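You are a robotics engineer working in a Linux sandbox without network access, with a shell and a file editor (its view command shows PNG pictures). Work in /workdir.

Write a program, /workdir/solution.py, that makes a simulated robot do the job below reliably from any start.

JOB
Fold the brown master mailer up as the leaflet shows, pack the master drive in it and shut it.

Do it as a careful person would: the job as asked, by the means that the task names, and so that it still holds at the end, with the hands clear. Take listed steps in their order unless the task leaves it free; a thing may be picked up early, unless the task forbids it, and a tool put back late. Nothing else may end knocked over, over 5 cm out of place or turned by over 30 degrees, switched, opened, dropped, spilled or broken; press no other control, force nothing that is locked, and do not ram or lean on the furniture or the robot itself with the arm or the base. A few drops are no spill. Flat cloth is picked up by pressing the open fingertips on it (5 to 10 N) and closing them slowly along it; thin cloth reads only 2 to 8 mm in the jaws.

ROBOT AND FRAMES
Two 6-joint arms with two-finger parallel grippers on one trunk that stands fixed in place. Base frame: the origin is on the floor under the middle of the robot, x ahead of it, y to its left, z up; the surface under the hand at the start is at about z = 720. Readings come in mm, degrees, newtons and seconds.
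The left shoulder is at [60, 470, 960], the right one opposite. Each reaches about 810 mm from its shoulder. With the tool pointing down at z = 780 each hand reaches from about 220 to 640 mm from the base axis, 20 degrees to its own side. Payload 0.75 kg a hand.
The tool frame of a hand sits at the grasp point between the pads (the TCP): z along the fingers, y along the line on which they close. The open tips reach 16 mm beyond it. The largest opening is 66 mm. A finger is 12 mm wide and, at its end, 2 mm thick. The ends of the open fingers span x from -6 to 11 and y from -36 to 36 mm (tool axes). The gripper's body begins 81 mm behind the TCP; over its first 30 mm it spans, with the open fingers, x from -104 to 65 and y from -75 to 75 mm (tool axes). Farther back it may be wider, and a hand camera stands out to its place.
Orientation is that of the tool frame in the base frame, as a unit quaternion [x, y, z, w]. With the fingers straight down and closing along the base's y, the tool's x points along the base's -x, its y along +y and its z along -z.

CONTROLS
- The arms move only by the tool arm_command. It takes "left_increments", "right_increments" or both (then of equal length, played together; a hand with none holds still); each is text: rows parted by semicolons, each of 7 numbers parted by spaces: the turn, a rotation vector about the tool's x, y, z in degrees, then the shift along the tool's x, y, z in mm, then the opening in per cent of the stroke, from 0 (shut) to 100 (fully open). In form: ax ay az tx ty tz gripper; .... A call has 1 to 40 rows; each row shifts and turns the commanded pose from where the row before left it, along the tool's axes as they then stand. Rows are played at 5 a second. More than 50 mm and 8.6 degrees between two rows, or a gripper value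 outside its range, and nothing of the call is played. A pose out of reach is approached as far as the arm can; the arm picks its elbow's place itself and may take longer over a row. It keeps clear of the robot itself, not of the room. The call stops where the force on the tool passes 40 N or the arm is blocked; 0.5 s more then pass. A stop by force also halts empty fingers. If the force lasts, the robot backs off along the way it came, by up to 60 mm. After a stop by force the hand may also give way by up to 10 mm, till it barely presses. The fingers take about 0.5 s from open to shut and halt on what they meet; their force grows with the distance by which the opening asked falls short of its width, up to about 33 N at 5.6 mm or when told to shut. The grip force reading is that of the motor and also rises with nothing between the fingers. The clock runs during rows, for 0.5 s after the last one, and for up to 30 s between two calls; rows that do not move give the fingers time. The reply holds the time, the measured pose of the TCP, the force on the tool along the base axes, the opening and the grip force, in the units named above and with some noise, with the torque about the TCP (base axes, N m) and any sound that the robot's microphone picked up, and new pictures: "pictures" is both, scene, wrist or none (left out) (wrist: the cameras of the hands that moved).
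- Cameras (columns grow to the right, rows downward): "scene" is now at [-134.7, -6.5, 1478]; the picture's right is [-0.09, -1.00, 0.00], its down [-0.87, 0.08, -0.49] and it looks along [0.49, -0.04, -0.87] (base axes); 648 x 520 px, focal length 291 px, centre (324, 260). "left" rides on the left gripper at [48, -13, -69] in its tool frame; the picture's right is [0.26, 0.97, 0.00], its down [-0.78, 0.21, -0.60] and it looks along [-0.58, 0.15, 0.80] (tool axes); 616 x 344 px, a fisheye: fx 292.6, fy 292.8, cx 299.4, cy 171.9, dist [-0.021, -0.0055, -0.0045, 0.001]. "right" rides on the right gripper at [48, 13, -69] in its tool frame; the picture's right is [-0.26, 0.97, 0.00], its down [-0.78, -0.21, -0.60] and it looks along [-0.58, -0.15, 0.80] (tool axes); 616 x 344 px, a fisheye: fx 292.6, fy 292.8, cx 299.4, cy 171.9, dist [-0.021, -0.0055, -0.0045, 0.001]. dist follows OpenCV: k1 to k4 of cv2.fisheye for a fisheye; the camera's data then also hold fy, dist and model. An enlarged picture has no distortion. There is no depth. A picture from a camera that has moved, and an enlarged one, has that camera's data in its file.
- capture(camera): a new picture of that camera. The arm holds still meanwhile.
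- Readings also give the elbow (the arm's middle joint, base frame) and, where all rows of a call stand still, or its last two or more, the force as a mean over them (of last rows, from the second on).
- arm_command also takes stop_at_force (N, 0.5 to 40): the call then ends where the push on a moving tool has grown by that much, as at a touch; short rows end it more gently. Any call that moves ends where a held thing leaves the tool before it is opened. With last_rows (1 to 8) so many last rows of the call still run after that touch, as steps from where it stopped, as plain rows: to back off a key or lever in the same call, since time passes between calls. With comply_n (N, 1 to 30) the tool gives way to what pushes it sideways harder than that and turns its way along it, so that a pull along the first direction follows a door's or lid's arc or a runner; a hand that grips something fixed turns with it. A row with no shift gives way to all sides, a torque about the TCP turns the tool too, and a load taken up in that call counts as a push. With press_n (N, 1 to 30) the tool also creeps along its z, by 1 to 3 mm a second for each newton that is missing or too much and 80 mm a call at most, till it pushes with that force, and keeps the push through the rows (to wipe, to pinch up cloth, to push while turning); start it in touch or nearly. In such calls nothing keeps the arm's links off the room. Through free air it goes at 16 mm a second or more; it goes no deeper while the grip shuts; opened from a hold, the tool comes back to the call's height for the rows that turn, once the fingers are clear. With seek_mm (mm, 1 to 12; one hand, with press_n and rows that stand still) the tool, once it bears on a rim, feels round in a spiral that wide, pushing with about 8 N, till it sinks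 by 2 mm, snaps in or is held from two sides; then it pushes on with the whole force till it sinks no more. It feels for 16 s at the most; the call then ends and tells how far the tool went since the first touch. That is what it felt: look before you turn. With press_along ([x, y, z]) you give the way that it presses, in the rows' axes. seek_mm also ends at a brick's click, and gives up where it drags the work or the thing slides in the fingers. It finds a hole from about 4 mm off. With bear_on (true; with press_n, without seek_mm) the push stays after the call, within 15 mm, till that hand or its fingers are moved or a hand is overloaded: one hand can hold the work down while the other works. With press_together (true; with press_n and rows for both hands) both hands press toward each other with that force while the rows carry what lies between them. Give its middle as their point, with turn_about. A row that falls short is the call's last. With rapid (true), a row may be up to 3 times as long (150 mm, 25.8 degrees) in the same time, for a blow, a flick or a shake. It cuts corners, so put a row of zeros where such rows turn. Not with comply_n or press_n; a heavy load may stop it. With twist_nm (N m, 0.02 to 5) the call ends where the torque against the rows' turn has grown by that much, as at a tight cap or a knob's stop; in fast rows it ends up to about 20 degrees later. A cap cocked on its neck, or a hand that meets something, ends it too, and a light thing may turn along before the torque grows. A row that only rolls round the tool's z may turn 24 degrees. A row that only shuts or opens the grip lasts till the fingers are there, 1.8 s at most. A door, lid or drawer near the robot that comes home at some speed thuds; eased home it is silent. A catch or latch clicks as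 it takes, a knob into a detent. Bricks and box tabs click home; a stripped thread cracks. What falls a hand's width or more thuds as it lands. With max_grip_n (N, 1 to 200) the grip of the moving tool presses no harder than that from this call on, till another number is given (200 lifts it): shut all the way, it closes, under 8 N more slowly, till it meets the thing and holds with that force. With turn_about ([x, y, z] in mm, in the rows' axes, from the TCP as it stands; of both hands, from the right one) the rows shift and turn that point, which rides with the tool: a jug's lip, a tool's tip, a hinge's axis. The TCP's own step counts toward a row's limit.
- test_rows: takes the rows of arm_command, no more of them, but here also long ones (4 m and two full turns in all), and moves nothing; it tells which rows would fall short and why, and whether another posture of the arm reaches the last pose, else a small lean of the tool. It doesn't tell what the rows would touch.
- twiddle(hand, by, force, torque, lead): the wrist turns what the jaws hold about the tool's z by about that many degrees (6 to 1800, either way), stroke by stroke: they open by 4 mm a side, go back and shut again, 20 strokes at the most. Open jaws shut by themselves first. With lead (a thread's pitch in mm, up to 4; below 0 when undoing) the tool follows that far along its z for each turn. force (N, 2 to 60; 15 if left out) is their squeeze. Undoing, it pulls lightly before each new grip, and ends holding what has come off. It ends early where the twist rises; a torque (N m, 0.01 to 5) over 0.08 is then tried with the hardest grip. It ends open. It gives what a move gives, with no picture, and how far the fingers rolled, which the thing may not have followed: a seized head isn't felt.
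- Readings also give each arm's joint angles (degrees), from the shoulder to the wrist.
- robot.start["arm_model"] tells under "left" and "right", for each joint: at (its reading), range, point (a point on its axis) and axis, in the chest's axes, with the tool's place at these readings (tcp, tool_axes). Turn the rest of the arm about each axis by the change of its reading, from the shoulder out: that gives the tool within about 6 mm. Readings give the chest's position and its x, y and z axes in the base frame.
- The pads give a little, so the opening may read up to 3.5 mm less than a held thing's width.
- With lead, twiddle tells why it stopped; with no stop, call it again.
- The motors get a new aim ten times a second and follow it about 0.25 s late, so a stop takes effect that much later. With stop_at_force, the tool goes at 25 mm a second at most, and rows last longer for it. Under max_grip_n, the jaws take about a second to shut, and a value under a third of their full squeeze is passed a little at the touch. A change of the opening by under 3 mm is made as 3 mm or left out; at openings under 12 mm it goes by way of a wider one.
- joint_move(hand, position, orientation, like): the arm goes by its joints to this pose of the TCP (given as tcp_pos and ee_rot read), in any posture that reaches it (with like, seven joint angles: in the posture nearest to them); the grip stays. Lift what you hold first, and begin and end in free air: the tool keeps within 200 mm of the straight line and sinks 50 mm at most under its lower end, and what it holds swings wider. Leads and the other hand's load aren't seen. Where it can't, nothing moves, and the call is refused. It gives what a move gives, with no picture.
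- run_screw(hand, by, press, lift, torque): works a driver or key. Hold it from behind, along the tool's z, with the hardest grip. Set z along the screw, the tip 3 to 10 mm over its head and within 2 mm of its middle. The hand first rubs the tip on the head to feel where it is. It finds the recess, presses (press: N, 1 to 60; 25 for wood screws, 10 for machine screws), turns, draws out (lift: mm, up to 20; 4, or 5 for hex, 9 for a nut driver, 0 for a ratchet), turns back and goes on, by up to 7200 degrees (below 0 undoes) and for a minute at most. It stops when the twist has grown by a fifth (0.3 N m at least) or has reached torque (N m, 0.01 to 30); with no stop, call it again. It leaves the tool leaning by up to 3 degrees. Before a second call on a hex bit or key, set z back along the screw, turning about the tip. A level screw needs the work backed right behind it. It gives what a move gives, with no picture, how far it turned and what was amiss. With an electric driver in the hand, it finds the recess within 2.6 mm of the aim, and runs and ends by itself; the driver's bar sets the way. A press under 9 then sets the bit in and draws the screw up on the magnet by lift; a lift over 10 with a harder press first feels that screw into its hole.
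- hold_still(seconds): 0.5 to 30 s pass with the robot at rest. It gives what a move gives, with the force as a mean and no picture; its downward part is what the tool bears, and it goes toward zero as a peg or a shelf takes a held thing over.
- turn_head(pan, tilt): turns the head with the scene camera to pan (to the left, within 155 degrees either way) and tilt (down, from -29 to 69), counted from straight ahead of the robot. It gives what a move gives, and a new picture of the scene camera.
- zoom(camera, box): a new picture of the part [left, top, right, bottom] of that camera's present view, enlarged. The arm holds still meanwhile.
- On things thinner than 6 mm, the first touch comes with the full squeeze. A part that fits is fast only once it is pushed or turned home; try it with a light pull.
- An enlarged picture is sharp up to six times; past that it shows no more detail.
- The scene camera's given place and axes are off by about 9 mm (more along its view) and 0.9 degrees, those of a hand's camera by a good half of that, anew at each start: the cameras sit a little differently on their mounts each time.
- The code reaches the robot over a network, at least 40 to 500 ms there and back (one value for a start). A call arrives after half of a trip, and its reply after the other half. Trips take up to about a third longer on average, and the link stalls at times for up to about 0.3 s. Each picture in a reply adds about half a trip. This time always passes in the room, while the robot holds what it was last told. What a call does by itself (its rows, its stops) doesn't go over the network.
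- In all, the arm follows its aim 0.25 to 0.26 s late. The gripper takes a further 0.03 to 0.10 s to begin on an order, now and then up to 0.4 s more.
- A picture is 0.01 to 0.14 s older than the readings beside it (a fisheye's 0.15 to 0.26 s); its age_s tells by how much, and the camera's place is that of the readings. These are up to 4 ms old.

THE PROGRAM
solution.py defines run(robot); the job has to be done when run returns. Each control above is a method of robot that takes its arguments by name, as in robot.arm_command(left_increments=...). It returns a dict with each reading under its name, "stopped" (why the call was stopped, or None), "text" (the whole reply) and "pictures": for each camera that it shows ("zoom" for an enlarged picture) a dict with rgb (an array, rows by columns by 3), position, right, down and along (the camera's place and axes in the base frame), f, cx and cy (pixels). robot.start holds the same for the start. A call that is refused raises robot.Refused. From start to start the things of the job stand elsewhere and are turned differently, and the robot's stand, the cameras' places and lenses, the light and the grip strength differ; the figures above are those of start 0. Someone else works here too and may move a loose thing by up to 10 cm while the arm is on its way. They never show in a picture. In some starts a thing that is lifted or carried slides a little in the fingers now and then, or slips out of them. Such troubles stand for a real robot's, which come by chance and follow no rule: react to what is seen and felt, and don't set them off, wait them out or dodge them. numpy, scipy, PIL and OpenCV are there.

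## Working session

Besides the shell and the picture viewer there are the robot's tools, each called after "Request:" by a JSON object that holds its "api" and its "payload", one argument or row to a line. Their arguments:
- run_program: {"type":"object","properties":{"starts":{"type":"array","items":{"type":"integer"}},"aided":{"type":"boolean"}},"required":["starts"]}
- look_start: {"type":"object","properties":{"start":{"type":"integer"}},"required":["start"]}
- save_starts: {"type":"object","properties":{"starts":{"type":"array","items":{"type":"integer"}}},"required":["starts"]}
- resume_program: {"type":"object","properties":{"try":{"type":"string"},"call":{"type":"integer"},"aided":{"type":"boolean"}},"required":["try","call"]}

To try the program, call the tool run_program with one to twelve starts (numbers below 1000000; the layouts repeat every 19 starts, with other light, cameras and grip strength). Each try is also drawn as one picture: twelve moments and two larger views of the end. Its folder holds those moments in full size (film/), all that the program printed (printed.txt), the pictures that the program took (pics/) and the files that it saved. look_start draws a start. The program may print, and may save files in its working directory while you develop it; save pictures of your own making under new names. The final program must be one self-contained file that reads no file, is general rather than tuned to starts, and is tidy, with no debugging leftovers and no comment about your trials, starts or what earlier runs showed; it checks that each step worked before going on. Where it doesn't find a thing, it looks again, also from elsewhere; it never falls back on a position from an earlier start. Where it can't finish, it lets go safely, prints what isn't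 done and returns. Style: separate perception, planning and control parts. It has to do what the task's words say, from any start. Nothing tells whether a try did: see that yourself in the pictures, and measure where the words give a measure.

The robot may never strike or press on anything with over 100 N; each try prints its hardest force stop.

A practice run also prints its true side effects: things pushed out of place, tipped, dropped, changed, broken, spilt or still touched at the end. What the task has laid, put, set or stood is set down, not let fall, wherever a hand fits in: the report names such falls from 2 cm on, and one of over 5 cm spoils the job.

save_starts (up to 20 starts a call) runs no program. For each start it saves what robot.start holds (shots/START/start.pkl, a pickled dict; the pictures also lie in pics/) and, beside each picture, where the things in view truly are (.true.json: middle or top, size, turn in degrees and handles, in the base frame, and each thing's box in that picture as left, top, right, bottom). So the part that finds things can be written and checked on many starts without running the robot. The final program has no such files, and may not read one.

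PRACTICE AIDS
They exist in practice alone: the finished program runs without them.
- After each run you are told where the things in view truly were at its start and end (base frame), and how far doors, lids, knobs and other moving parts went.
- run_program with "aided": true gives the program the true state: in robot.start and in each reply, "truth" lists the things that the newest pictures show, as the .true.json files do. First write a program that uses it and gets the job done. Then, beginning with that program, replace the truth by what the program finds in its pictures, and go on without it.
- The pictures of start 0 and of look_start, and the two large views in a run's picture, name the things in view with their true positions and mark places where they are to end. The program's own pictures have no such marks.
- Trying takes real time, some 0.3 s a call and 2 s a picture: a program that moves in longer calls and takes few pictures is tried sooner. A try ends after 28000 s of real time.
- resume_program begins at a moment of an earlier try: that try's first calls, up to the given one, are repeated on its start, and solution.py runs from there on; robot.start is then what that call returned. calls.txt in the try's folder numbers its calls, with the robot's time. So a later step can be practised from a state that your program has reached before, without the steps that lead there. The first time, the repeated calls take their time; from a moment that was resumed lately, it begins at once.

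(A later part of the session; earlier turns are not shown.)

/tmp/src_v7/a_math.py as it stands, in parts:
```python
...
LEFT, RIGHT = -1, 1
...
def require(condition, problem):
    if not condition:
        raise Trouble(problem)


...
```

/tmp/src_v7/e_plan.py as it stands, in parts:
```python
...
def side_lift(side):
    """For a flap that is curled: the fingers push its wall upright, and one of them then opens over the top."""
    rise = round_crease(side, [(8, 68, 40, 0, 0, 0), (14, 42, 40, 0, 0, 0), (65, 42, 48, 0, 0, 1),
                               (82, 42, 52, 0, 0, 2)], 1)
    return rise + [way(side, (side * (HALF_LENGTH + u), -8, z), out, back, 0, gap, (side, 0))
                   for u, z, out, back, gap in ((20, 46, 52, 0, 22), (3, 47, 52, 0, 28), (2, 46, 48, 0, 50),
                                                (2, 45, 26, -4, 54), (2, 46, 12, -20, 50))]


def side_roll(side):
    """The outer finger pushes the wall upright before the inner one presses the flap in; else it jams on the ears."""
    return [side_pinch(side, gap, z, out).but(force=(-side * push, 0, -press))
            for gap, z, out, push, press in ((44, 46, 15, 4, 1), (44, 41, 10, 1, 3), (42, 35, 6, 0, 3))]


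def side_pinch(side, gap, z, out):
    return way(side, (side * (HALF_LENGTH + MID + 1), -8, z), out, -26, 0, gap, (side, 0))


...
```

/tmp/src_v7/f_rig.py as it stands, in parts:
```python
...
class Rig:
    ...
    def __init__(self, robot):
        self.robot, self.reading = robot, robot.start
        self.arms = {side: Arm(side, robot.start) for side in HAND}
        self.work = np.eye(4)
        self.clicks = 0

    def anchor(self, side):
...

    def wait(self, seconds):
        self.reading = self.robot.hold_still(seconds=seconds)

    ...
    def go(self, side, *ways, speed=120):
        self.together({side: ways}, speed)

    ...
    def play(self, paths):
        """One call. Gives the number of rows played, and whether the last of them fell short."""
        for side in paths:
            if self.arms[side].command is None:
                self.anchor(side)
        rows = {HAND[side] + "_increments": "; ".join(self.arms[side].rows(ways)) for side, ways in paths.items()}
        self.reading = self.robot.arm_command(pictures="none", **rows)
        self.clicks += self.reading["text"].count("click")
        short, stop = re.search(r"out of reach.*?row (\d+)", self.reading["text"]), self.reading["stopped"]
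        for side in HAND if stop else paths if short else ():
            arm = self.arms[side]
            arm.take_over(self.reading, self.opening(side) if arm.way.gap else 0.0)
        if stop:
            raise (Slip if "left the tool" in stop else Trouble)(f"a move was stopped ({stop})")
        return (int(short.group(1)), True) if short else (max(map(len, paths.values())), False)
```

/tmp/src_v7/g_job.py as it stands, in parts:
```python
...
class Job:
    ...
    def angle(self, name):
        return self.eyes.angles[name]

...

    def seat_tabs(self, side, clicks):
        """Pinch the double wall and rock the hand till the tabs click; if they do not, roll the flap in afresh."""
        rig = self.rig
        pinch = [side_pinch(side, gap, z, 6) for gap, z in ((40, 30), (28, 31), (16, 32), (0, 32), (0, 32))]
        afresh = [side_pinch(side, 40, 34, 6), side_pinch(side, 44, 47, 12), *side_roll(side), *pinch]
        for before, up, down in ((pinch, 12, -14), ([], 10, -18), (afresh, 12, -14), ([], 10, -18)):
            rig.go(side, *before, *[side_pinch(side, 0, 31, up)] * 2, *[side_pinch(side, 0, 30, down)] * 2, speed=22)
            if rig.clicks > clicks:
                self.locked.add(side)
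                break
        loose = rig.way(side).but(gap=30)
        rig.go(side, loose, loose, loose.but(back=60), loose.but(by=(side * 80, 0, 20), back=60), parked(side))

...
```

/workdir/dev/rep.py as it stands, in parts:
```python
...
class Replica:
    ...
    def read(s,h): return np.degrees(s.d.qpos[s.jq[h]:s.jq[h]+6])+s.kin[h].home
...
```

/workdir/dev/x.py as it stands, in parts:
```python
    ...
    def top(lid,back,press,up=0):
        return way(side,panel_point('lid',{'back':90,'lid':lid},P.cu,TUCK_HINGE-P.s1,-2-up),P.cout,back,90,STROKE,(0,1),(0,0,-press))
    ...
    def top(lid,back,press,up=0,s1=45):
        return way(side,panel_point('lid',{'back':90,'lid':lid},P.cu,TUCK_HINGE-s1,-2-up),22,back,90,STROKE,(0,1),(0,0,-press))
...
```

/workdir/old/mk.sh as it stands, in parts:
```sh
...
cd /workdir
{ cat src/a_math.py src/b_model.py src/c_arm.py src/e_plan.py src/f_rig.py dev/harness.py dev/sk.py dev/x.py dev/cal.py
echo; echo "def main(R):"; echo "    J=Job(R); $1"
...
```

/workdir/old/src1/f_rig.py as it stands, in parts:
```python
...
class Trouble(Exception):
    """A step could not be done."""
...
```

```bash
cd /workdir; cat runs/0*/out.txt | grep -v "##" | grep -o "heard:.*" | cut -c1-60 | sort | uniq -c; grep -h "heard: click *$" runs/0*/out.txt | cut -c1-170 | head; sed -n 412,443p src/g_job.py; sed -n 25,60p dev/mc.py | cut -c1-220
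```

```text
     86 heard: click, click
    def side_wall(self, side):
        rig, outer = self.rig, ("outer", side)
        if side not in self.locked:
            self.steady(-side)
            if self.angle("back") < 80:
                self.right_back_wall(side)
            clicks = rig.clicks
            if self.angle(outer) < 75:
                self.raise_side(side)
            else:
                rig.go(side, side_pinch(side, 56, 100, 15), side_pinch(side, 56, 46, 15), speed=60)
            rig.go(side, *side_roll(side), speed=28)
            if side == RIGHT:
                self.slide(TRAY_PLACE, LEFT, RIGHT)
            self.seat_tabs(side, clicks)
            self.look()
        require(side in self.locked, "the tabs have not clicked into their slots")
        require(self.angle(outer) > 70, "the side wall does not stay up")

    def raise_side(self, side):
        rig, creases = self.rig, [(name, side) for name in ("outer", "top", "inner")]
        if side == RIGHT and self.place is TRAY_PLACE:
            self.slide(folding_place(self.place, self.eyes.crowding), LEFT)
            self.look()
        self.eyes.expect(dict.fromkeys(creases, 90))
        rig.go(side, at_flap(side, SIDE_EDGE + 12, 70), at_flap(side, SIDE_EDGE + 12, 9))
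        if sum(map(self.angle, creases)) < 55:
            self.get_under_flap(side)
            rig.go(side, *side_sweep(side), speed=28)
        else:
            rig.go(side, *side_lift(side), speed=28)

    return '%s:%d'%(f.f_code.co_name,f.f_lineno)
def plat(pose,gap):
    best=99
    for S in hand_solids(gap):
        P=apply(pose,S); P=np.vstack([P,*[(P[:,None]*t+P[None]*(1-t)).reshape(-1,3) for t in (.25,.5)]])
        d=np.stack([P[:,0]-178,P[:,2]-833],1); best=min(best,np.where((d<0).all(1),d.max(1),np.linalg.norm(np.maximum(d,0),axis=1)).min())
    return best
class DRig(Rig):
    def play(s,paths):
        c=caller(); s.clicks+=1
        for side,ps in paths.items():
            arm=s.arms[side]
            if arm.command is None: arm.command=arm.nominal.chain(arm.q)[0]
            for g,q in ps:
                dq=np.abs(q-arm.q).max(); arm.rows([(g,q)]); lo,hi=arm.model.limits.T
                qa=arm.nominal.solve(arm.command,q)[0]
                M[(s.step,c,HAND[side][0])].append((qa[2],np.minimum(qa-lo,hi-qa)[[0,1,3,4,5]].min(),abs(q[4]),dq,plat(arm.command,g.gap) if arm.command[0,3]<350 else 99,apply(g.tcp,np.vstack(hand_solids(g.gap)))[:,0].ma
                if side==RIGHT or g.tip[0]>430:
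                    P=apply(g.tcp,HP(g.gap))
                    for nm,d in zip(('mic','leaflet','drive'),clear(P)): C[(s.step,c,HAND[side][0],nm)].append((d.min(),NOW['n']))
        return max(map(len,paths.values())),False
    def joints(s,side): return s.arms[side].q
    def opening(s,side): return 50 if sys._getframe(1).f_code.co_name =='holds_drive' else 2
    def wait(s,t): pass
class DEyes:
    def __init__(s,pose,drive,rng): s.pose=pose; s.drive=drive; s.rng=rng; s.angles={n:0. for n in PANELS if n!='base'}; s.n=np.zeros(3)
    e={}; inside=False
    def expect(s,e): s.e={**s.e,**e}
    def measure_by_edge(s,n): pass
    def top_is_even(s): return True
    def crowding(s,p): return int((clear(p)[0]<10).sum())
    def drive_is_inside(s): return s.inside
    def look(s):
        s.angles.update({k:v+s.rng.uniform(-4,4) for k,v in s.e.items()}); s.e={}
        n=s.n*.7+s.rng.uniform(-1,1,3)*(3,3,1.5); s.pose=nudged(s.pose,n-s.n); s.n=n
        if s.angles['back']>60 and -30<s.angles['lid']<20: s.angles['lid']=s.rng.uniform(-13,0)
```

```bash
cd /workdir; python3 - <<'E'
p='src/g_job.py'; s=open(p).read()
def sub(a,b):
    global s
    assert s.count(a)==1,a
    s=s.replace(a,b)
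sub('''        rig, outer = self.rig, ("outer", side)
        if side not in self.locked:
''','''        if side not in self.locked:
''')
sub('''            clicks = rig.clicks
            if self.angle(outer) < 75:
                self.raise_side(side)
            else:
                rig.go(side, side_pinch(side, 56, 100, 15), side_pinch(side, 56, 46, 15), speed=60)
            rig.go(side, *side_roll(side), speed=28)
''','''            self.raise_side(side)
            self.rig.go(side, *side_roll(side), speed=28)
''')
sub("self.seat_tabs(side, clicks)","self.seat_tabs(side)")
sub('require(self.angle(outer) > 70,','require(self.angle(("outer", side)) > 70,')
sub("def seat_tabs(self, side, clicks):","def seat_tabs(self, side):")
sub('''            if rig.clicks > clicks:
                self.locked.add(side)
''','''            if rig.heard_click():
                self.locked.add(side)
''')
open(p,'w').write(s)
p='src/f_rig.py'; s=open(p).read()
sub("        self.clicks = 0\n","        self.clicked = False\n")
sub('''        self.clicks += self.reading["text"].count("click")
''','''        self.clicked |= "click" in self.reading["text"]
''')
sub('''    def wait(self, seconds):
''','''    def heard_click(self):
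        """Whether something has clicked since this was last asked."""
        clicked, self.clicked = self.clicked, False
        return clicked

    def wait(self, seconds):
''')
open(p,'w').write(s)
p='src/e_plan.py'; s=open(p).read()
sub('''"""For a flap that is curled: the fingers push its wall upright, and one of them then opens over the top."""''',
    '''"""For a flap that is curled or up: the fingers push its wall upright, then one of them opens over the top."""''')
open(p,'w').write(s)
E
sed -i 's/s.clicks+=1/s.clicked=True/' dev/mc.py
cat > /tmp/fx.py <<'E'
_N={LEFT:0,RIGHT:0}
_J2=Job
class Job(_J2):
    def raise_side(s,side):
        _N[side]+=1
        _J2.raise_side(s,side)
        if side==RIGHT and _N[side]==1: raise Trouble('test stop after the sweep')
    def seat_tabs(s,side):
        if (side,_N[side]) in ((RIGHT,2),(LEFT,1)): raise Trouble('test stop after the roll')
        _J2.seat_tabs(s,side)
        if (side,_N[side])==(LEFT,2) and side in s.locked:
            s.locked.discard(side); s.rig.clicked=True; raise Trouble('test stop after the click')
E
dev/mk.sh "$(cat /tmp/fx.py)"; awk 'length>120{print FILENAME": "FNR}' src/*.py
```

```text
(no output)
```

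Request:
{"api": "run_program", "payload": {
  "starts": [149,143,154],
  "aided": true
}}

```text
start 149: the program ran to its end; ended at 875 s after 327 calls; force stops 0; side effects: none; picture: runs/052_start149/film.png
truly, at the start (base frame, mm): brown master mailer middle [307.0, 159.0, 721.0], turned -63.0 degrees; master drive middle [294.0, -136.0, 730.0], turned -26.0 degrees; brown master mailer inside top [311.0, 161.0, 723.0], turned -63.0 degrees; brown master mailer right front ear middle [285.0, 24.0, 721.0], turned to -0.0 degrees (shut 90.0, open 0.0); brown master mailer right wall top middle [373.0, 30.0, 721.0], turned to 0.0 degrees (shut 90.0, open 0.0); brown master mailer right inner wall middle [387.0, 4.0, 721.0], turned to 0.0 degrees (shut 90.0, open 0.0); brown master mailer right outer wall middle [360.0, 57.0, 721.0], turned to -0.0 degrees (shut 90.0, open 0.0); brown master mailer left back ear middle [330.0, 294.0, 721.0], turned to 0.0 degrees (shut 90.0, open 0.0); brown master mailer left lid wing middle [411.0, 321.0, 721.0], turned to 0.0 degrees (shut 90.0, open 0.0); brown master mailer front wall middle [234.0, 121.0, 721.0], turned to 0.0 degrees (shut 90.0, open 0.0); brown master mailer left outer wall middle [255.0, 262.0, 721.0], turned to -0.0 degrees (shut 90.0, open 0.0); brown master mailer back wall middle [381.0, 197.0, 721.0], turned to -0.0 degrees (shut 90.0, open 0.0); brown master mailer left wall top middle [241.0, 288.0, 721.0], turned to 0.0 degrees (shut 90.0, open 0.0); brown master mailer lid middle [453.0, 234.0, 721.0], turned to -0.0 degrees (shut 90.0, open 0.0); brown master mailer right back ear middle [430.0, 99.0, 721.0], turned to 0.0 degrees (shut 90.0, open 0.0); brown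 master mailer left inner wall middle [228.0, 314.0, 721.0], turned to 0.0 degrees (shut 90.0, open 0.0)
truly, at the end (base frame, mm): brown master mailer middle [356.0, 42.0, 721.0], turned -84.0 degrees; master drive middle [360.0, 39.0, 733.0], turned -85.0 degrees; brown master mailer inside top [360.0, 43.0, 723.0], turned -84.0 degrees; microphone sleeve middle [400.0, -295.0, 768.0], turned -90.0 degrees; microphone grille middle [220.0, -295.0, 753.0], turned -90.0 degrees; microphone capsule middle [310.0, -295.0, 745.0], turned -90.0 degrees; brown master mailer left wall top middle [347.0, 127.0, 775.0], turned to 83.6 degrees (shut 90.0, open 0.0); valve microphone chassis middle [330.0, -435.0, 796.0], turned -90.0 degrees; brown master mailer right wall top middle [364.0, -42.0, 775.0], turned to 80.3 degrees (shut 90.0, open 0.0); brown master mailer left outer wall middle [346.0, 130.0, 748.0], turned to 89.5 degrees (shut 90.0, open 0.0); brown master mailer left front ear middle [315.0, 124.0, 747.0], turned to 89.5 degrees (shut 90.0, open 0.0); brown master mailer left inner wall middle [347.0, 123.0, 749.0], turned to 95.6 degrees (shut 90.0, open 0.0); brown master mailer left lid wing middle [348.0, 115.0, 753.0], turned to 102.3 degrees (shut 90.0, open 0.0); brown master mailer left back ear middle [378.0, 130.0, 746.0], turned to 89.5 degrees (shut 90.0, open 0.0); brown master mailer right front ear middle [333.0, -46.0, 747.0], turned to 89.5 degrees (shut 90.0, open 0.0); brown master mailer right outer wall middle [365.0, -46.0, 748.0], turned to 89.6 degrees (shut 90.0, open 0.0)
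truly, parts that move: brown master mailer right front ear turns from 90 (shut) to 0 (open) degrees: -0 at the start, -26.6 to 172 on the way, 89.5 at the end; brown master mailer right wall top turns from 90 (shut) to 0 (open) degrees: 0 at the start, -7.8 to 97.9 on the way, 80.3 at the end; brown master mailer right inner wall turns from 90 (shut) to 0 (open) degrees: 0 at the start, -5.4 to 101 on the way, 98.8 at the end; brown master mailer right outer wall turns from 90 (shut) to 0 (open) degrees: -0 at the start, -0.1 to 90.5 on the way, 89.6 at the end; brown master mailer left back ear turns from 90 (shut) to 0 (open) degrees: 0 at the start, -41.3 to 162.5 on the way, 89.5 at the end; brown master mailer left lid wing turns from 90 (shut) to 0 (open) degrees: 0 at the start, -32.3 to 172 on the way, 102.3 at the end; brown master mailer front wall turns from 90 (shut) to 0 (open) degrees: 0 at the start, -0.1 to 147.7 on the way, 89.2 at the end; brown master mailer left outer wall turns from 90 (shut) to 0 (open) degrees: -0 at the start, -0.1 to 90.5 on the way, 89.5 at the end
rolling the right side wall in: test stop after the sweep
rolling the right side wall in: test stop after the roll
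rolling the left side wall in: test stop after the roll
rolling the left side wall in: test stop after the click
The mailer is folded, packed and shut.

start 143: the program ran to its end; ended at 841 s after 327 calls; force stops 0; side effects: none; picture: runs/052_start143/film.png
truly, at the start (base frame, mm): brown master mailer middle [304.0, 232.0, 721.0], turned -86.0 degrees; master drive middle [319.0, -111.0, 730.0], turned -27.0 degrees; brown master mailer inside top [308.0, 232.0, 723.0], turned -86.0 degrees; brown master mailer right inner wall middle [317.0, 58.0, 721.0], turned to 0.0 degrees (shut 90.0, open 0.0); brown master mailer right wall top middle [315.0, 87.0, 721.0], turned to 0.0 degrees (shut 90.0, open 0.0); brown master mailer right outer wall middle [312.0, 117.0, 721.0], turned to -0.0 degrees (shut 90.0, open 0.0); brown master mailer right back ear middle [394.0, 128.0, 721.0], turned to 0.0 degrees (shut 90.0, open 0.0); brown master mailer left inner wall middle [292.0, 406.0, 721.0], turned to 0.0 degrees (shut 90.0, open 0.0); brown master mailer left wall top middle [294.0, 376.0, 721.0], turned to 0.0 degrees (shut 90.0, open 0.0); brown master mailer right front ear middle [231.0, 117.0, 721.0], turned to -0.0 degrees (shut 90.0, open 0.0); brown master mailer left back ear middle [378.0, 347.0, 721.0], turned to 0.0 degrees (shut 90.0, open 0.0); brown master mailer left outer wall middle [296.0, 347.0, 721.0], turned to -0.0 degrees (shut 90.0, open 0.0); brown master mailer right lid wing middle [476.0, 148.0, 721.0], turned to 0.0 degrees (shut 90.0, open 0.0); brown master mailer left lid wing middle [463.0, 340.0, 721.0], turned to 0.0 degrees (shut 90.0, open 0.0); brown master mailer left front ear middle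 [215.0, 336.0, 721.0], turned to -0.0 degrees (shut 90.0, open 0.0); brown master mailer back wall middle [387.0, 238.0, 721.0], turned to -0.0 degrees (shut 90.0, open 0.0)
truly, at the end (base frame, mm): brown master mailer middle [363.0, 45.0, 721.0], turned -87.0 degrees; brown master mailer inside top [367.0, 45.0, 723.0], turned -87.0 degrees; microphone grille middle [270.0, -245.0, 753.0], turned -90.0 degrees; microphone capsule middle [360.0, -245.0, 745.0], turned -90.0 degrees; microphone sleeve middle [450.0, -245.0, 768.0], turned -90.0 degrees; valve microphone chassis middle [380.0, -385.0, 796.0], turned -90.0 degrees; brown master mailer left wall top middle [358.0, 130.0, 775.0], turned to 83.2 degrees (shut 90.0, open 0.0); brown master mailer left outer wall middle [358.0, 133.0, 748.0], turned to 89.5 degrees (shut 90.0, open 0.0); brown master mailer left front ear middle [326.0, 128.0, 747.0], turned to 89.5 degrees (shut 90.0, open 0.0); brown master mailer left inner wall middle [359.0, 126.0, 749.0], turned to 96.0 degrees (shut 90.0, open 0.0); brown master mailer left lid wing middle [359.0, 118.0, 753.0], turned to 102.1 degrees (shut 90.0, open 0.0); brown master mailer right wall top middle [367.0, -40.0, 775.0], turned to 80.6 degrees (shut 90.0, open 0.0); brown master mailer left back ear middle [390.0, 131.0, 746.0], turned to 89.5 degrees (shut 90.0, open 0.0); brown master mailer right front ear middle [335.0, -42.0, 747.0], turned to 89.5 degrees (shut 90.0, open 0.0); brown master mailer right outer wall middle [367.0, -44.0, 748.0], turned to 89.5 degrees (shut 90.0, open 0.0); brown master mailer right inner wall middle [366.0, -37.0, 750.0], turned to 98.5 degrees (shut 90.0, open 0.0)
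truly, parts that move: brown master mailer right inner wall turns from 90 (shut) to 0 (open) degrees: 0 at the start, -4.2 to 110.3 on the way, 98.5 at the end; brown master mailer right wall top turns from 90 (shut) to 0 (open) degrees: 0 at the start, -5.8 to 97 on the way, 80.6 at the end; brown master mailer right outer wall turns from 90 (shut) to 0 (open) degrees: -0 at the start, -0.2 to 90.5 on the way, 89.5 at the end; brown master mailer right back ear turns from 90 (shut) to 0 (open) degrees: 0 at the start, -19.4 to 162.9 on the way, 89.5 at the end; brown master mailer left inner wall turns from 90 (shut) to 0 (open) degrees: 0 at the start, 0 to 100.8 on the way, 96 at the end; brown master mailer left wall top turns from 90 (shut) to 0 (open) degrees: 0 at the start, 0 to 99.1 on the way, 83.2 at the end; brown master mailer right front ear turns from 90 (shut) to 0 (open) degrees: -0 at the start, -34.8 to 172 on the way, 89.5 at the end; brown master mailer left back ear turns from 90 (shut) to 0 (open) degrees: 0 at the start, -41.2 to 162.4 on the way, 89.5 at the end
rolling the right side wall in: test stop after the sweep
rolling the right side wall in: test stop after the roll
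rolling the left side wall in: test stop after the roll
rolling the left side wall in: test stop after the click
The mailer is folded, packed and shut.

start 154: the program ran to its end; ended at 863 s after 327 calls; force stops 0; side effects: none; picture: runs/052_start154/film.png
truly, at the start (base frame, mm): brown master mailer middle [319.0, 124.0, 721.0], turned -61.0 degrees; master drive middle [305.0, -241.0, 730.0], turned 24.0 degrees; brown master mailer inside top [322.0, 126.0, 723.0], turned -61.0 degrees; brown master mailer lid middle [463.0, 203.0, 721.0], turned to -0.0 degrees (shut 90.0, open 0.0); brown master mailer left lid wing middle [418.0, 288.0, 721.0], turned to 0.0 degrees (shut 90.0, open 0.0); brown master mailer back wall middle [392.0, 164.0, 721.0], turned to -0.0 degrees (shut 90.0, open 0.0); brown master mailer left back ear middle [338.0, 260.0, 721.0], turned to 0.0 degrees (shut 90.0, open 0.0); brown master mailer tuck flap middle [531.0, 240.0, 721.0], turned to -0.0 degrees (shut 90.0, open 0.0); brown master mailer right lid wing middle [510.0, 119.0, 721.0], turned to 0.0 degrees (shut 90.0, open 0.0); brown master mailer left outer wall middle [264.0, 225.0, 721.0], turned to -0.0 degrees (shut 90.0, open 0.0); brown master mailer right back ear middle [443.0, 67.0, 721.0], turned to 0.0 degrees (shut 90.0, open 0.0); brown master mailer left wall top middle [249.0, 251.0, 721.0], turned to 0.0 degrees (shut 90.0, open 0.0); brown master mailer left inner wall middle [235.0, 277.0, 721.0], turned to 0.0 degrees (shut 90.0, open 0.0); brown master mailer right outer wall middle [374.0, 23.0, 721.0], turned to -0.0 degrees (shut 90.0, open 0.0); brown master mailer right front ear middle [300.0, -11.0, 721.0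], turned to -0.0 degrees (shut 90.0, open 0.0); mailer leaflet middle [694.0, 123.0, 853.0], turned -86.0 degrees
truly, at the end (base frame, mm): brown master mailer middle [360.0, 37.0, 721.0], turned -87.0 degrees; brown master mailer inside top [364.0, 37.0, 723.0], turned -87.0 degrees; microphone sleeve middle [400.0, -395.0, 768.0], turned -90.0 degrees; microphone grille middle [220.0, -395.0, 753.0], turned -90.0 degrees; microphone capsule middle [310.0, -395.0, 745.0], turned -90.0 degrees; brown master mailer left wall top middle [355.0, 122.0, 775.0], turned to 86.7 degrees (shut 90.0, open 0.0); brown master mailer left outer wall middle [355.0, 125.0, 748.0], turned to 89.5 degrees (shut 90.0, open 0.0); brown master mailer left front ear middle [323.0, 120.0, 747.0], turned to 89.5 degrees (shut 90.0, open 0.0); brown master mailer right wall top middle [364.0, -48.0, 775.0], turned to 85.5 degrees (shut 90.0, open 0.0); brown master mailer left inner wall middle [356.0, 118.0, 749.0], turned to 92.5 degrees (shut 90.0, open 0.0); brown master mailer left lid wing middle [356.0, 110.0, 753.0], turned to 102.2 degrees (shut 90.0, open 0.0); brown master mailer left back ear middle [387.0, 123.0, 746.0], turned to 89.5 degrees (shut 90.0, open 0.0); brown master mailer right front ear middle [332.0, -50.0, 747.0], turned to 89.5 degrees (shut 90.0, open 0.0); brown master mailer right outer wall middle [364.0, -52.0, 748.0], turned to 89.5 degrees (shut 90.0, open 0.0); brown master mailer right inner wall middle [364.0, -44.0, 749.0], turned to 93.7 degrees (shut 90.0, open 0.0); brown master mailer right lid wing middle [364.0, -36.0, 753.0], turned to 102.2 degrees (shut 90.0, open 0.0)
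truly, parts that move: brown master mailer lid turns from 90 (shut) to 0 (open) degrees: -0 at the start, -73.8 to 91.4 on the way, 91.4 at the end; brown master mailer left lid wing turns from 90 (shut) to 0 (open) degrees: 0 at the start, -34.8 to 172 on the way, 102.2 at the end; brown master mailer back wall turns from 90 (shut) to 0 (open) degrees: -0 at the start, -0.1 to 92.4 on the way, 91 at the end; brown master mailer left back ear turns from 90 (shut) to 0 (open) degrees: 0 at the start, -42.3 to 160 on the way, 89.5 at the end; brown master mailer tuck flap turns from 90 (shut) to 0 (open) degrees: -0 at the start, -0 to 117.1 on the way, 88.1 at the end; brown master mailer right lid wing turns from 90 (shut) to 0 (open) degrees: 0 at the start, -4.9 to 172 on the way, 102.2 at the end; brown master mailer left outer wall turns from 90 (shut) to 0 (open) degrees: -0 at the start, -0.1 to 90.6 on the way, 89.5 at the end; brown master mailer right back ear turns from 90 (shut) to 0 (open) degrees: 0 at the start, -20.2 to 169.8 on the way, 89.5 at the end
rolling the right side wall in: test stop after the sweep
rolling the right side wall in: test stop after the roll
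rolling the left side wall in: test stop after the roll
rolling the left side wall in: test stop after the click
The mailer is folded, packed and shut.
```

```bash
cd /workdir; cat src/[a-g]_*.py > solution.py; python3 -m py_compile solution.py; cp solution.py /tmp/final_v2.py; rm -rf /tmp/src_v8; cp -r src /tmp/src_v8; diff /tmp/final_v1.py solution.py | grep -c '^[<>]'; grep -c -i -E "truth|pickle|test stop" solution.py
```

```text
28
0
```

Request:
{"api": "run_program", "payload": {
  "starts": [2001,2003,2005,2007,2009,2010,2011,2013,2016,2018]
}}

```text
start 2001: the program ran to its end; ended at 663 s after 237 calls; force stops 0; side effects: none; picture: runs/053_start2001/film.png
truly, at the start (base frame, mm): brown master mailer middle [278.0, 118.0, 721.0], turned -83.0 degrees; master drive middle [467.0, -90.0, 730.0], turned 107.0 degrees; brown master mailer inside top [282.0, 118.0, 723.0], turned -83.0 degrees; brown master mailer right inner wall middle [299.0, -55.0, 721.0], turned to 0.0 degrees (shut 90.0, open 0.0); brown master mailer right back ear middle [372.0, 18.0, 721.0], turned to 0.0 degrees (shut 90.0, open 0.0); brown master mailer right wall top middle [295.0, -26.0, 721.0], turned to 0.0 degrees (shut 90.0, open 0.0); brown master mailer right lid wing middle [454.0, 41.0, 721.0], turned to 0.0 degrees (shut 90.0, open 0.0); brown master mailer left lid wing middle [432.0, 232.0, 721.0], turned to 0.0 degrees (shut 90.0, open 0.0); brown master mailer right outer wall middle [292.0, 3.0, 721.0], turned to -0.0 degrees (shut 90.0, open 0.0); brown master mailer left back ear middle [347.0, 236.0, 721.0], turned to 0.0 degrees (shut 90.0, open 0.0); microphone sleeve middle [450.0, -295.0, 768.0], turned -90.0 degrees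; brown master mailer lid middle [442.0, 137.0, 721.0], turned to -0.0 degrees (shut 90.0, open 0.0); brown master mailer back wall middle [361.0, 127.0, 721.0], turned to -0.0 degrees (shut 90.0, open 0.0); microphone capsule middle [360.0, -295.0, 745.0], turned -90.0 degrees; brown master mailer left outer wall middle [265.0, 232.0, 721.0], turned to -0.0 degrees (shut 90.0, open 0.0); brown master mailer left wall top middle [262.0, 261.0, 721.0], turned to 0.0 degrees (shut 90.0, open 0.0)
truly, at the end (base frame, mm): brown master mailer middle [353.0, 38.0, 721.0], turned -85.0 degrees; master drive middle [358.0, 36.0, 733.0], turned 94.0 degrees; brown master mailer inside top [357.0, 39.0, 723.0], turned -85.0 degrees; microphone grille middle [270.0, -295.0, 753.0], turned -90.0 degrees; microphone capsule middle [360.0, -295.0, 745.0], turned -90.0 degrees; microphone sleeve middle [450.0, -295.0, 768.0], turned -90.0 degrees; brown master mailer left wall top middle [346.0, 123.0, 775.0], turned to 79.8 degrees (shut 90.0, open 0.0); valve microphone chassis middle [380.0, -435.0, 796.0], turned -90.0 degrees; brown master mailer left outer wall middle [346.0, 126.0, 748.0], turned to 89.6 degrees (shut 90.0, open 0.0); brown master mailer left front ear middle [314.0, 120.0, 747.0], turned to 89.5 degrees (shut 90.0, open 0.0); brown master mailer left inner wall middle [346.0, 119.0, 750.0], turned to 99.3 degrees (shut 90.0, open 0.0); brown master mailer right wall top middle [360.0, -47.0, 775.0], turned to 80.8 degrees (shut 90.0, open 0.0); brown master mailer left lid wing middle [347.0, 111.0, 753.0], turned to 102.2 degrees (shut 90.0, open 0.0); brown master mailer left back ear middle [377.0, 126.0, 746.0], turned to 89.5 degrees (shut 90.0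, open 0.0); brown master mailer right front ear middle [328.0, -49.0, 747.0], turned to 89.5 degrees (shut 90.0, open 0.0); brown master mailer right outer wall middle [360.0, -50.0, 748.0], turned to 89.5 degrees (shut 90.0, open 0.0)
truly, parts that move: brown master mailer right inner wall turns from 90 (shut) to 0 (open) degrees: 0 at the start, -4.9 to 99.9 on the way, 98.4 at the end; brown master mailer right back ear turns from 90 (shut) to 0 (open) degrees: 0 at the start, -17.7 to 163.5 on the way, 89.5 at the end; brown master mailer right wall top turns from 90 (shut) to 0 (open) degrees: 0 at the start, -6.6 to 99 on the way, 80.8 at the end; brown master mailer right lid wing turns from 90 (shut) to 0 (open) degrees: 0 at the start, 0 to 166.9 on the way, 98.9 at the end; brown master mailer left lid wing turns from 90 (shut) to 0 (open) degrees: 0 at the start, -34.3 to 172 on the way, 102.2 at the end; brown master mailer right outer wall turns from 90 (shut) to 0 (open) degrees: -0 at the start, -0.1 to 90.5 on the way, 89.5 at the end; brown master mailer left back ear turns from 90 (shut) to 0 (open) degrees: 0 at the start, -37.2 to 162.9 on the way, 89.5 at the end; brown master mailer lid turns from 90 (shut) to 0 (open) degrees: -0 at the start, -73.8 to 91.1 on the way, 91.1 at the end
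The mailer is folded, packed and shut.

start 2003: the program ran to its end; ended at 617 s after 254 calls; force stops 0; side effects: none; picture: runs/053_start2003/film.png
truly, at the start (base frame, mm): brown master mailer middle [368.0, 140.0, 721.0], turned -66.0 degrees; master drive middle [410.0, -192.0, 730.0], turned -6.0 degrees; brown master mailer inside top [371.0, 142.0, 723.0], turned -66.0 degrees; brown master mailer left lid wing middle [480.0, 295.0, 721.0], turned to 0.0 degrees (shut 90.0, open 0.0); brown master mailer left back ear middle [398.0, 273.0, 721.0], turned to 0.0 degrees (shut 90.0, open 0.0); brown master mailer lid middle [518.0, 207.0, 721.0], turned to -0.0 degrees (shut 90.0, open 0.0); brown master mailer tuck flap middle [589.0, 239.0, 721.0], turned to -0.0 degrees (shut 90.0, open 0.0); brown master mailer back wall middle [444.0, 174.0, 721.0], turned to -0.0 degrees (shut 90.0, open 0.0); brown master mailer left outer wall middle [321.0, 245.0, 721.0], turned to -0.0 degrees (shut 90.0, open 0.0); brown master mailer left wall top middle [309.0, 272.0, 721.0], turned to 0.0 degrees (shut 90.0, open 0.0); brown master mailer right front ear middle [338.0, 7.0, 721.0], turned to -0.0 degrees (shut 90.0, open 0.0); mailer leaflet middle [750.0, 263.0, 853.0], turned -90.0 degrees; brown master mailer left inner wall middle [297.0, 299.0, 721.0], turned to 0.0 degrees (shut 90.0, open 0.0); brown master mailer right inner wall middle [438.0, -19.0, 721.0], turned to 0.0 degrees (shut 90.0, open 0.0); brown master mailer right wall top middle [427.0, 8.0, 721.0], turned to 0.0 degrees (shut 90.0, open 0.0); brown master mailer right lid wing middle [558.0, 120.0, 721.0], turned to 0.0 degrees (shut 90.0, open 0.0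)
truly, at the end (base frame, mm): brown master mailer middle [353.0, 44.0, 721.0], turned -84.0 degrees; brown master mailer inside top [357.0, 44.0, 723.0], turned -84.0 degrees; microphone grille middle [270.0, -295.0, 753.0], turned -90.0 degrees; microphone capsule middle [360.0, -295.0, 745.0], turned -90.0 degrees; microphone sleeve middle [450.0, -295.0, 768.0], turned -90.0 degrees; brown master mailer left wall top middle [343.0, 128.0, 775.0], turned to 79.5 degrees (shut 90.0, open 0.0); valve microphone chassis middle [380.0, -435.0, 796.0], turned -90.0 degrees; brown master mailer left outer wall middle [343.0, 132.0, 748.0], turned to 89.6 degrees (shut 90.0, open 0.0); brown master mailer left front ear middle [311.0, 125.0, 747.0], turned to 89.5 degrees (shut 90.0, open 0.0); brown master mailer left inner wall middle [344.0, 125.0, 750.0], turned to 99.6 degrees (shut 90.0, open 0.0); brown master mailer left lid wing middle [344.0, 117.0, 753.0], turned to 98.5 degrees (shut 90.0, open 0.0); brown master mailer right wall top middle [362.0, -41.0, 775.0], turned to 82.1 degrees (shut 90.0, open 0.0); brown master mailer left back ear middle [374.0, 132.0, 746.0], turned to 89.5 degrees (shut 90.0, open 0.0); brown master mailer right front ear middle [330.0, -45.0, 747.0], turned to 89.5 degrees (shut 90.0, open 0.0); brown master mailer right outer wall middle [362.0, -44.0, 748.0], turned to 89.5 degrees (shut 90.0, open 0.0); brown master mailer right inner wall middle [362.0, -37.0, 749.0], turned to 97.1 degrees (shut 90.0, open 0.0)
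truly, parts that move: brown master mailer left lid wing turns from 90 (shut) to 0 (open) degrees: 0 at the start, -32.9 to 172 on the way, 98.5 at the end; brown master mailer left back ear turns from 90 (shut) to 0 (open) degrees: 0 at the start, -43.7 to 164.3 on the way, 89.5 at the end; brown master mailer lid turns from 90 (shut) to 0 (open) degrees: -0 at the start, -76.5 to 91 on the way, 91 at the end; brown master mailer tuck flap turns from 90 (shut) to 0 (open) degrees: -0 at the start, -0.7 to 121.8 on the way, 88.6 at the end; brown master mailer back wall turns from 90 (shut) to 0 (open) degrees: -0 at the start, -0.1 to 92.4 on the way, 91.4 at the end; brown master mailer left outer wall turns from 90 (shut) to 0 (open) degrees: -0 at the start, -0.1 to 90.5 on the way, 89.6 at the end; brown master mailer left wall top turns from 90 (shut) to 0 (open) degrees: 0 at the start, 0 to 99.6 on the way, 79.5 at the end; brown master mailer right front ear turns from 90 (shut) to 0 (open) degrees: -0 at the start, -22 to 172 on the way, 89.5 at the end
The mailer is folded, packed and shut.

start 2005: the program ran to its end; ended at 618 s after 280 calls; force stops 0; side effects: none; picture: runs/053_start2005/film.png
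truly, at the start (base frame, mm): brown master mailer middle [304.0, 232.0, 721.0], turned -86.0 degrees; master drive middle [319.0, -111.0, 730.0], turned -27.0 degrees; brown master mailer inside top [308.0, 232.0, 723.0], turned -86.0 degrees; brown master mailer left wall top middle [294.0, 376.0, 721.0], turned to 0.0 degrees (shut 90.0, open 0.0); brown master mailer left outer wall middle [296.0, 347.0, 721.0], turned to -0.0 degrees (shut 90.0, open 0.0); brown master mailer left inner wall middle [292.0, 406.0, 721.0], turned to 0.0 degrees (shut 90.0, open 0.0); brown master mailer left back ear middle [378.0, 347.0, 721.0], turned to 0.0 degrees (shut 90.0, open 0.0); brown master mailer left front ear middle [215.0, 335.0, 721.0], turned to -0.0 degrees (shut 90.0, open 0.0); brown master mailer right inner wall middle [317.0, 58.0, 721.0], turned to 0.0 degrees (shut 90.0, open 0.0); brown master mailer back wall middle [387.0, 238.0, 721.0], turned to -0.0 degrees (shut 90.0, open 0.0); brown master mailer right wall top middle [315.0, 87.0, 721.0], turned to 0.0 degrees (shut 90.0, open 0.0); brown master mailer left lid wing middle [463.0, 339.0, 721.0], turned to 0.0 degrees (shut 90.0, open 0.0); brown master mailer front wall middle [222.0, 226.0, 721.0], turned to 0.0 degrees (shut 90.0, open 0.0); brown master mailer right outer wall middle [313.0, 117.0, 721.0], turned to -0.0 degrees (shut 90.0, open 0.0); brown master mailer right front ear middle [231.0, 117.0, 721.0], turned to -0.0 degrees (shut 90.0, open 0.0); brown master mailer lid middle [468.0, 243.0, 721.0], turned to -0.0 degrees (shut 90.0, open 0.0)
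truly, at the end (base frame, mm): brown master mailer middle [284.0, 189.0, 721.0], turned -75.0 degrees; master drive middle [364.0, 62.0, 730.0], turned -90.0 degrees; brown master mailer inside top [288.0, 190.0, 723.0], turned -75.0 degrees; brown master mailer left wall top middle [262.0, 272.0, 775.0], turned to 80.5 degrees (shut 90.0, open 0.0); brown master mailer left front ear middle [232.0, 264.0, 747.0], turned to 89.5 degrees (shut 90.0, open 0.0); brown master mailer left outer wall middle [261.0, 275.0, 748.0], turned to 89.5 degrees (shut 90.0, open 0.0); brown master mailer left inner wall middle [263.0, 268.0, 750.0], turned to 98.6 degrees (shut 90.0, open 0.0); brown master mailer left back ear middle [293.0, 280.0, 747.0], turned to 89.5 degrees (shut 90.0, open 0.0); brown master mailer left lid wing middle [339.0, 280.0, 831.0], turned to 98.4 degrees (shut 90.0, open 0.0); brown master mailer front wall middle [229.0, 175.0, 748.0], turned to 90.2 degrees (shut 90.0, open 0.0); brown master mailer back wall middle [339.0, 204.0, 748.0], turned to 89.8 degrees (shut 90.0, open 0.0); brown master mailer lid middle [371.0, 212.0, 818.0], turned to -37.5 degrees (shut 90.0, open 0.0); brown master mailer tuck flap middle [393.0, 218.0, 882.0], turned to 66.0 degrees (shut 90.0, open 0.0); brown master mailer right wall top middle [305.0, 107.0, 775.0], turned to 80.9 degrees (shut 90.0, open 0.0); brown master mailer right inner wall middle [304.0, 111.0, 750.0], turned to 98.2 degrees (shut 90.0, open 0.0); brown master mailer right front ear middle [275.0, 99.0, 747.0], turned to 89.5 degrees (shut 90.0, open 0.0)
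truly, parts that move: brown master mailer left wall top turns from 90 (shut) to 0 (open) degrees: 0 at the start, 0 to 99.1 on the way, 80.5 at the end; brown master mailer left outer wall turns from 90 (shut) to 0 (open) degrees: -0 at the start, -0.1 to 90.5 on the way, 89.5 at the end; brown master mailer left inner wall turns from 90 (shut) to 0 (open) degrees: 0 at the start, 0 to 99.6 on the way, 98.6 at the end; brown master mailer left back ear turns from 90 (shut) to 0 (open) degrees: 0 at the start, -30.6 to 162.7 on the way, 89.5 at the end; brown master mailer left front ear turns from 90 (shut) to 0 (open) degrees: -0 at the start, -29.4 to 159.5 on the way, 89.5 at the end; brown master mailer right inner wall turns from 90 (shut) to 0 (open) degrees: 0 at the start, -4.6 to 100.1 on the way, 98.2 at the end; brown master mailer back wall turns from 90 (shut) to 0 (open) degrees: -0 at the start, -0.1 to 92.4 on the way, 89.8 at the end; brown master mailer right wall top turns from 90 (shut) to 0 (open) degrees: 0 at the start, -6.4 to 97.8 on the way, 80.9 at the end
packing the drive: the fingers missed the drive
packing the drive: the drive is not in the box
packing the drive: it found no way there; nothing moved
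clearing the left hand: it found no way there; nothing moved
clearing the left hand: it found no way there; nothing moved
clearing the left hand: it found no way there; nothing moved
Not done: packing the drive, shutting the lid

start 2007: the program ran to its end; ended at 322 s after 145 calls; force stops 0; side effects: none; picture: runs/053_start2007/film.png
truly, at the start (base frame, mm): brown master mailer middle [315.0, 104.0, 721.0], turned -88.0 degrees; master drive middle [510.0, -174.0, 730.0], turned -57.0 degrees; brown master mailer inside top [319.0, 104.0, 723.0], turned -88.0 degrees; brown master mailer right inner wall middle [322.0, -70.0, 721.0], turned to 0.0 degrees (shut 90.0, open 0.0); microphone sleeve middle [450.0, -345.0, 768.0], turned -90.0 degrees; brown master mailer right wall top middle [321.0, -41.0, 721.0], turned to 0.0 degrees (shut 90.0, open 0.0); brown master mailer right back ear middle [401.0, -2.0, 721.0], turned to 0.0 degrees (shut 90.0, open 0.0); microphone grille middle [270.0, -345.0, 753.0], turned -90.0 degrees; brown master mailer right outer wall middle [320.0, -11.0, 721.0], turned to -0.0 degrees (shut 90.0, open 0.0); microphone capsule middle [360.0, -345.0, 745.0], turned -90.0 degrees; brown master mailer left outer wall middle [310.0, 219.0, 721.0], turned to -0.0 degrees (shut 90.0, open 0.0); brown master mailer left wall top middle [309.0, 249.0, 721.0], turned to 0.0 degrees (shut 90.0, open 0.0); brown master mailer left back ear middle [392.0, 217.0, 721.0], turned to 0.0 degrees (shut 90.0, open 0.0); brown master mailer left front ear middle [229.0, 210.0, 721.0], turned to -0.0 degrees (shut 90.0, open 0.0); brown master mailer back wall middle [398.0, 107.0, 721.0], turned to -0.0 degrees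 (shut 90.0, open 0.0); brown master mailer right lid wing middle [484.0, 14.0, 721.0], turned to 0.0 degrees (shut 90.0, open 0.0)
truly, at the end (base frame, mm): brown master mailer middle [382.0, 107.0, 722.0], turned -91.0 degrees; master drive middle [510.0, -174.0, 730.0], turned -57.0 degrees; brown master mailer inside top [386.0, 107.0, 723.0], turned -91.0 degrees; microphone grille middle [270.0, -345.0, 753.0], turned -90.0 degrees; brown master mailer left lid wing middle [466.0, 202.0, 828.0], turned to -0.2 degrees (shut 90.0, open 0.0); brown master mailer left front ear middle [317.0, 215.0, 747.0], turned to -29.6 degrees (shut 90.0, open 0.0); microphone capsule middle [360.0, -345.0, 745.0], turned -90.0 degrees; microphone sleeve middle [450.0, -345.0, 768.0], turned -90.0 degrees; brown master mailer left inner wall middle [386.0, 281.0, 722.0], turned to -0.0 degrees (shut 90.0, open 0.0); brown master mailer left wall top middle [385.0, 252.0, 722.0], turned to 0.3 degrees (shut 90.0, open 0.0); brown master mailer left outer wall middle [385.0, 222.0, 722.0], turned to 0.0 degrees (shut 90.0, open 0.0); brown master mailer tuck flap middle [484.0, 105.0, 901.0], turned to 0.2 degrees (shut 90.0, open 0.0); brown master mailer left back ear middle [453.0, 214.0, 745.0], turned to -16.4 degrees (shut 90.0, open 0.0); brown master mailer lid middle [464.0, 106.0, 826.0], turned to -3.8 degrees (shut 90.0, open 0.0); brown master mailer front wall middle [327.0, 109.0, 748.0], turned to 92.8 degrees (shut 90.0, open 0.0); valve microphone chassis middle [380.0, -485.0, 796.0], turned -90.0 degrees
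truly, parts that move: brown master mailer right inner wall turns from 90 (shut) to 0 (open) degrees: 0 at the start, -7.2 to 0 on the way, 0 at the end; brown master mailer right wall top turns from 90 (shut) to 0 (open) degrees: 0 at the start, -9.7 to 0.6 on the way, 0.6 at the end; brown master mailer right back ear turns from 90 (shut) to 0 (open) degrees: 0 at the start, -16.5 to 0.2 on the way, -16.4 at the end; brown master mailer right outer wall turns from 90 (shut) to 0 (open) degrees: -0 at the start, -0.1 to 4.1 on the way, -0 at the end; brown master mailer left outer wall turns from 90 (shut) to 0 (open) degrees: -0 at the start, -0 to 0.7 on the way, 0 at the end; brown master mailer left wall top turns from 90 (shut) to 0 (open) degrees: 0 at the start, 0 to 0.4 on the way, 0.3 at the end; brown master mailer left back ear turns from 90 (shut) to 0 (open) degrees: 0 at the start, -35.7 to 0 on the way, -16.4 at the end; brown master mailer left front ear turns from 90 (shut) to 0 (open) degrees: -0 at the start, -55.8 to -0 on the way, -29.6 at the end
raising the front wall: the front wall does not stay up
raising the front wall: the front wall does not stay up
raising the front wall: the front wall does not stay up
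Not done: raising the front wall, folding the left ears in, folding the right ears in, rolling the right side wall in, rolling the left side wall in, folding the left wing, folding the right wing, folding the tuck flap, packing the drive, shutting the lid

start 2009: the program ran to its end; ended at 648 s after 237 calls; force stops 0; side effects: none; picture: runs/053_start2009/film.png
truly, at the start (base frame, mm): brown master mailer middle [320.0, -19.0, 721.0], turned -83.0 degrees; master drive middle [306.0, -287.0, 730.0], turned -85.0 degrees; brown master mailer inside top [324.0, -19.0, 723.0], turned -83.0 degrees; microphone sleeve middle [450.0, -445.0, 768.0], turned -90.0 degrees; microphone capsule middle [360.0, -445.0, 745.0], turned -90.0 degrees; microphone grille middle [270.0, -445.0, 753.0], turned -90.0 degrees; brown master mailer right inner wall middle [340.0, -192.0, 721.0], turned to 0.0 degrees (shut 90.0, open 0.0); brown master mailer right wall top middle [337.0, -163.0, 721.0], turned to 0.0 degrees (shut 90.0, open 0.0); brown master mailer left outer wall middle [307.0, 95.0, 721.0], turned to -0.0 degrees (shut 90.0, open 0.0); brown master mailer left back ear middle [388.0, 99.0, 721.0], turned to 0.0 degrees (shut 90.0, open 0.0); brown master mailer back wall middle [403.0, -9.0, 721.0], turned to -0.0 degrees (shut 90.0, open 0.0); brown master mailer right outer wall middle [333.0, -133.0, 721.0], turned to -0.0 degrees (shut 90.0, open 0.0); brown master mailer left wall top middle [303.0, 125.0, 721.0], turned to 0.0 degrees (shut 90.0, open 0.0); brown master mailer right back ear middle [414.0, -118.0, 721.0], turned to 0.0 degrees (shut 90.0, open 0.0); brown master mailer left inner wall middle [300.0, 154.0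, 721.0], turned to 0.0 degrees (shut 90.0, open 0.0); brown master mailer left front ear middle [226.0, 80.0, 721.0], turned to -0.0 degrees (shut 90.0, open 0.0)
truly, at the end (base frame, mm): brown master mailer middle [343.0, 55.0, 721.0], turned -88.0 degrees; master drive middle [344.0, 51.0, 733.0], turned -89.0 degrees; brown master mailer inside top [347.0, 55.0, 723.0], turned -88.0 degrees; brown master mailer left wall top middle [341.0, 140.0, 775.0], turned to 79.2 degrees (shut 90.0, open 0.0); microphone grille middle [270.0, -445.0, 753.0], turned -90.0 degrees; brown master mailer left outer wall middle [341.0, 144.0, 748.0], turned to 89.6 degrees (shut 90.0, open 0.0); brown master mailer left front ear middle [309.0, 139.0, 747.0], turned to 89.5 degrees (shut 90.0, open 0.0); brown master mailer left inner wall middle [341.0, 136.0, 750.0], turned to 99.9 degrees (shut 90.0, open 0.0); brown master mailer left lid wing middle [341.0, 129.0, 753.0], turned to 98.5 degrees (shut 90.0, open 0.0); brown master mailer left back ear middle [372.0, 141.0, 746.0], turned to 89.5 degrees (shut 90.0, open 0.0); microphone capsule middle [360.0, -445.0, 745.0], turned -90.0 degrees; microphone sleeve middle [450.0, -445.0, 768.0], turned -90.0 degrees; brown master mailer right wall top middle [346.0, -30.0, 775.0], turned to 80.7 degrees (shut 90.0, open 0.0); brown master mailer right outer wall middle [346.0, -33.0, 748.0], turned to 89.5 degrees (shut 90.0, open 0.0); brown master mailer right front ear middle [313.0, -31.0, 747.0], turned to 89.5 degrees (shut 90.0, open 0.0); brown master mailer right inner wall middle [345.0, -26.0, 750.0], turned to 98.5 degrees (shut 90.0, open 0.0)
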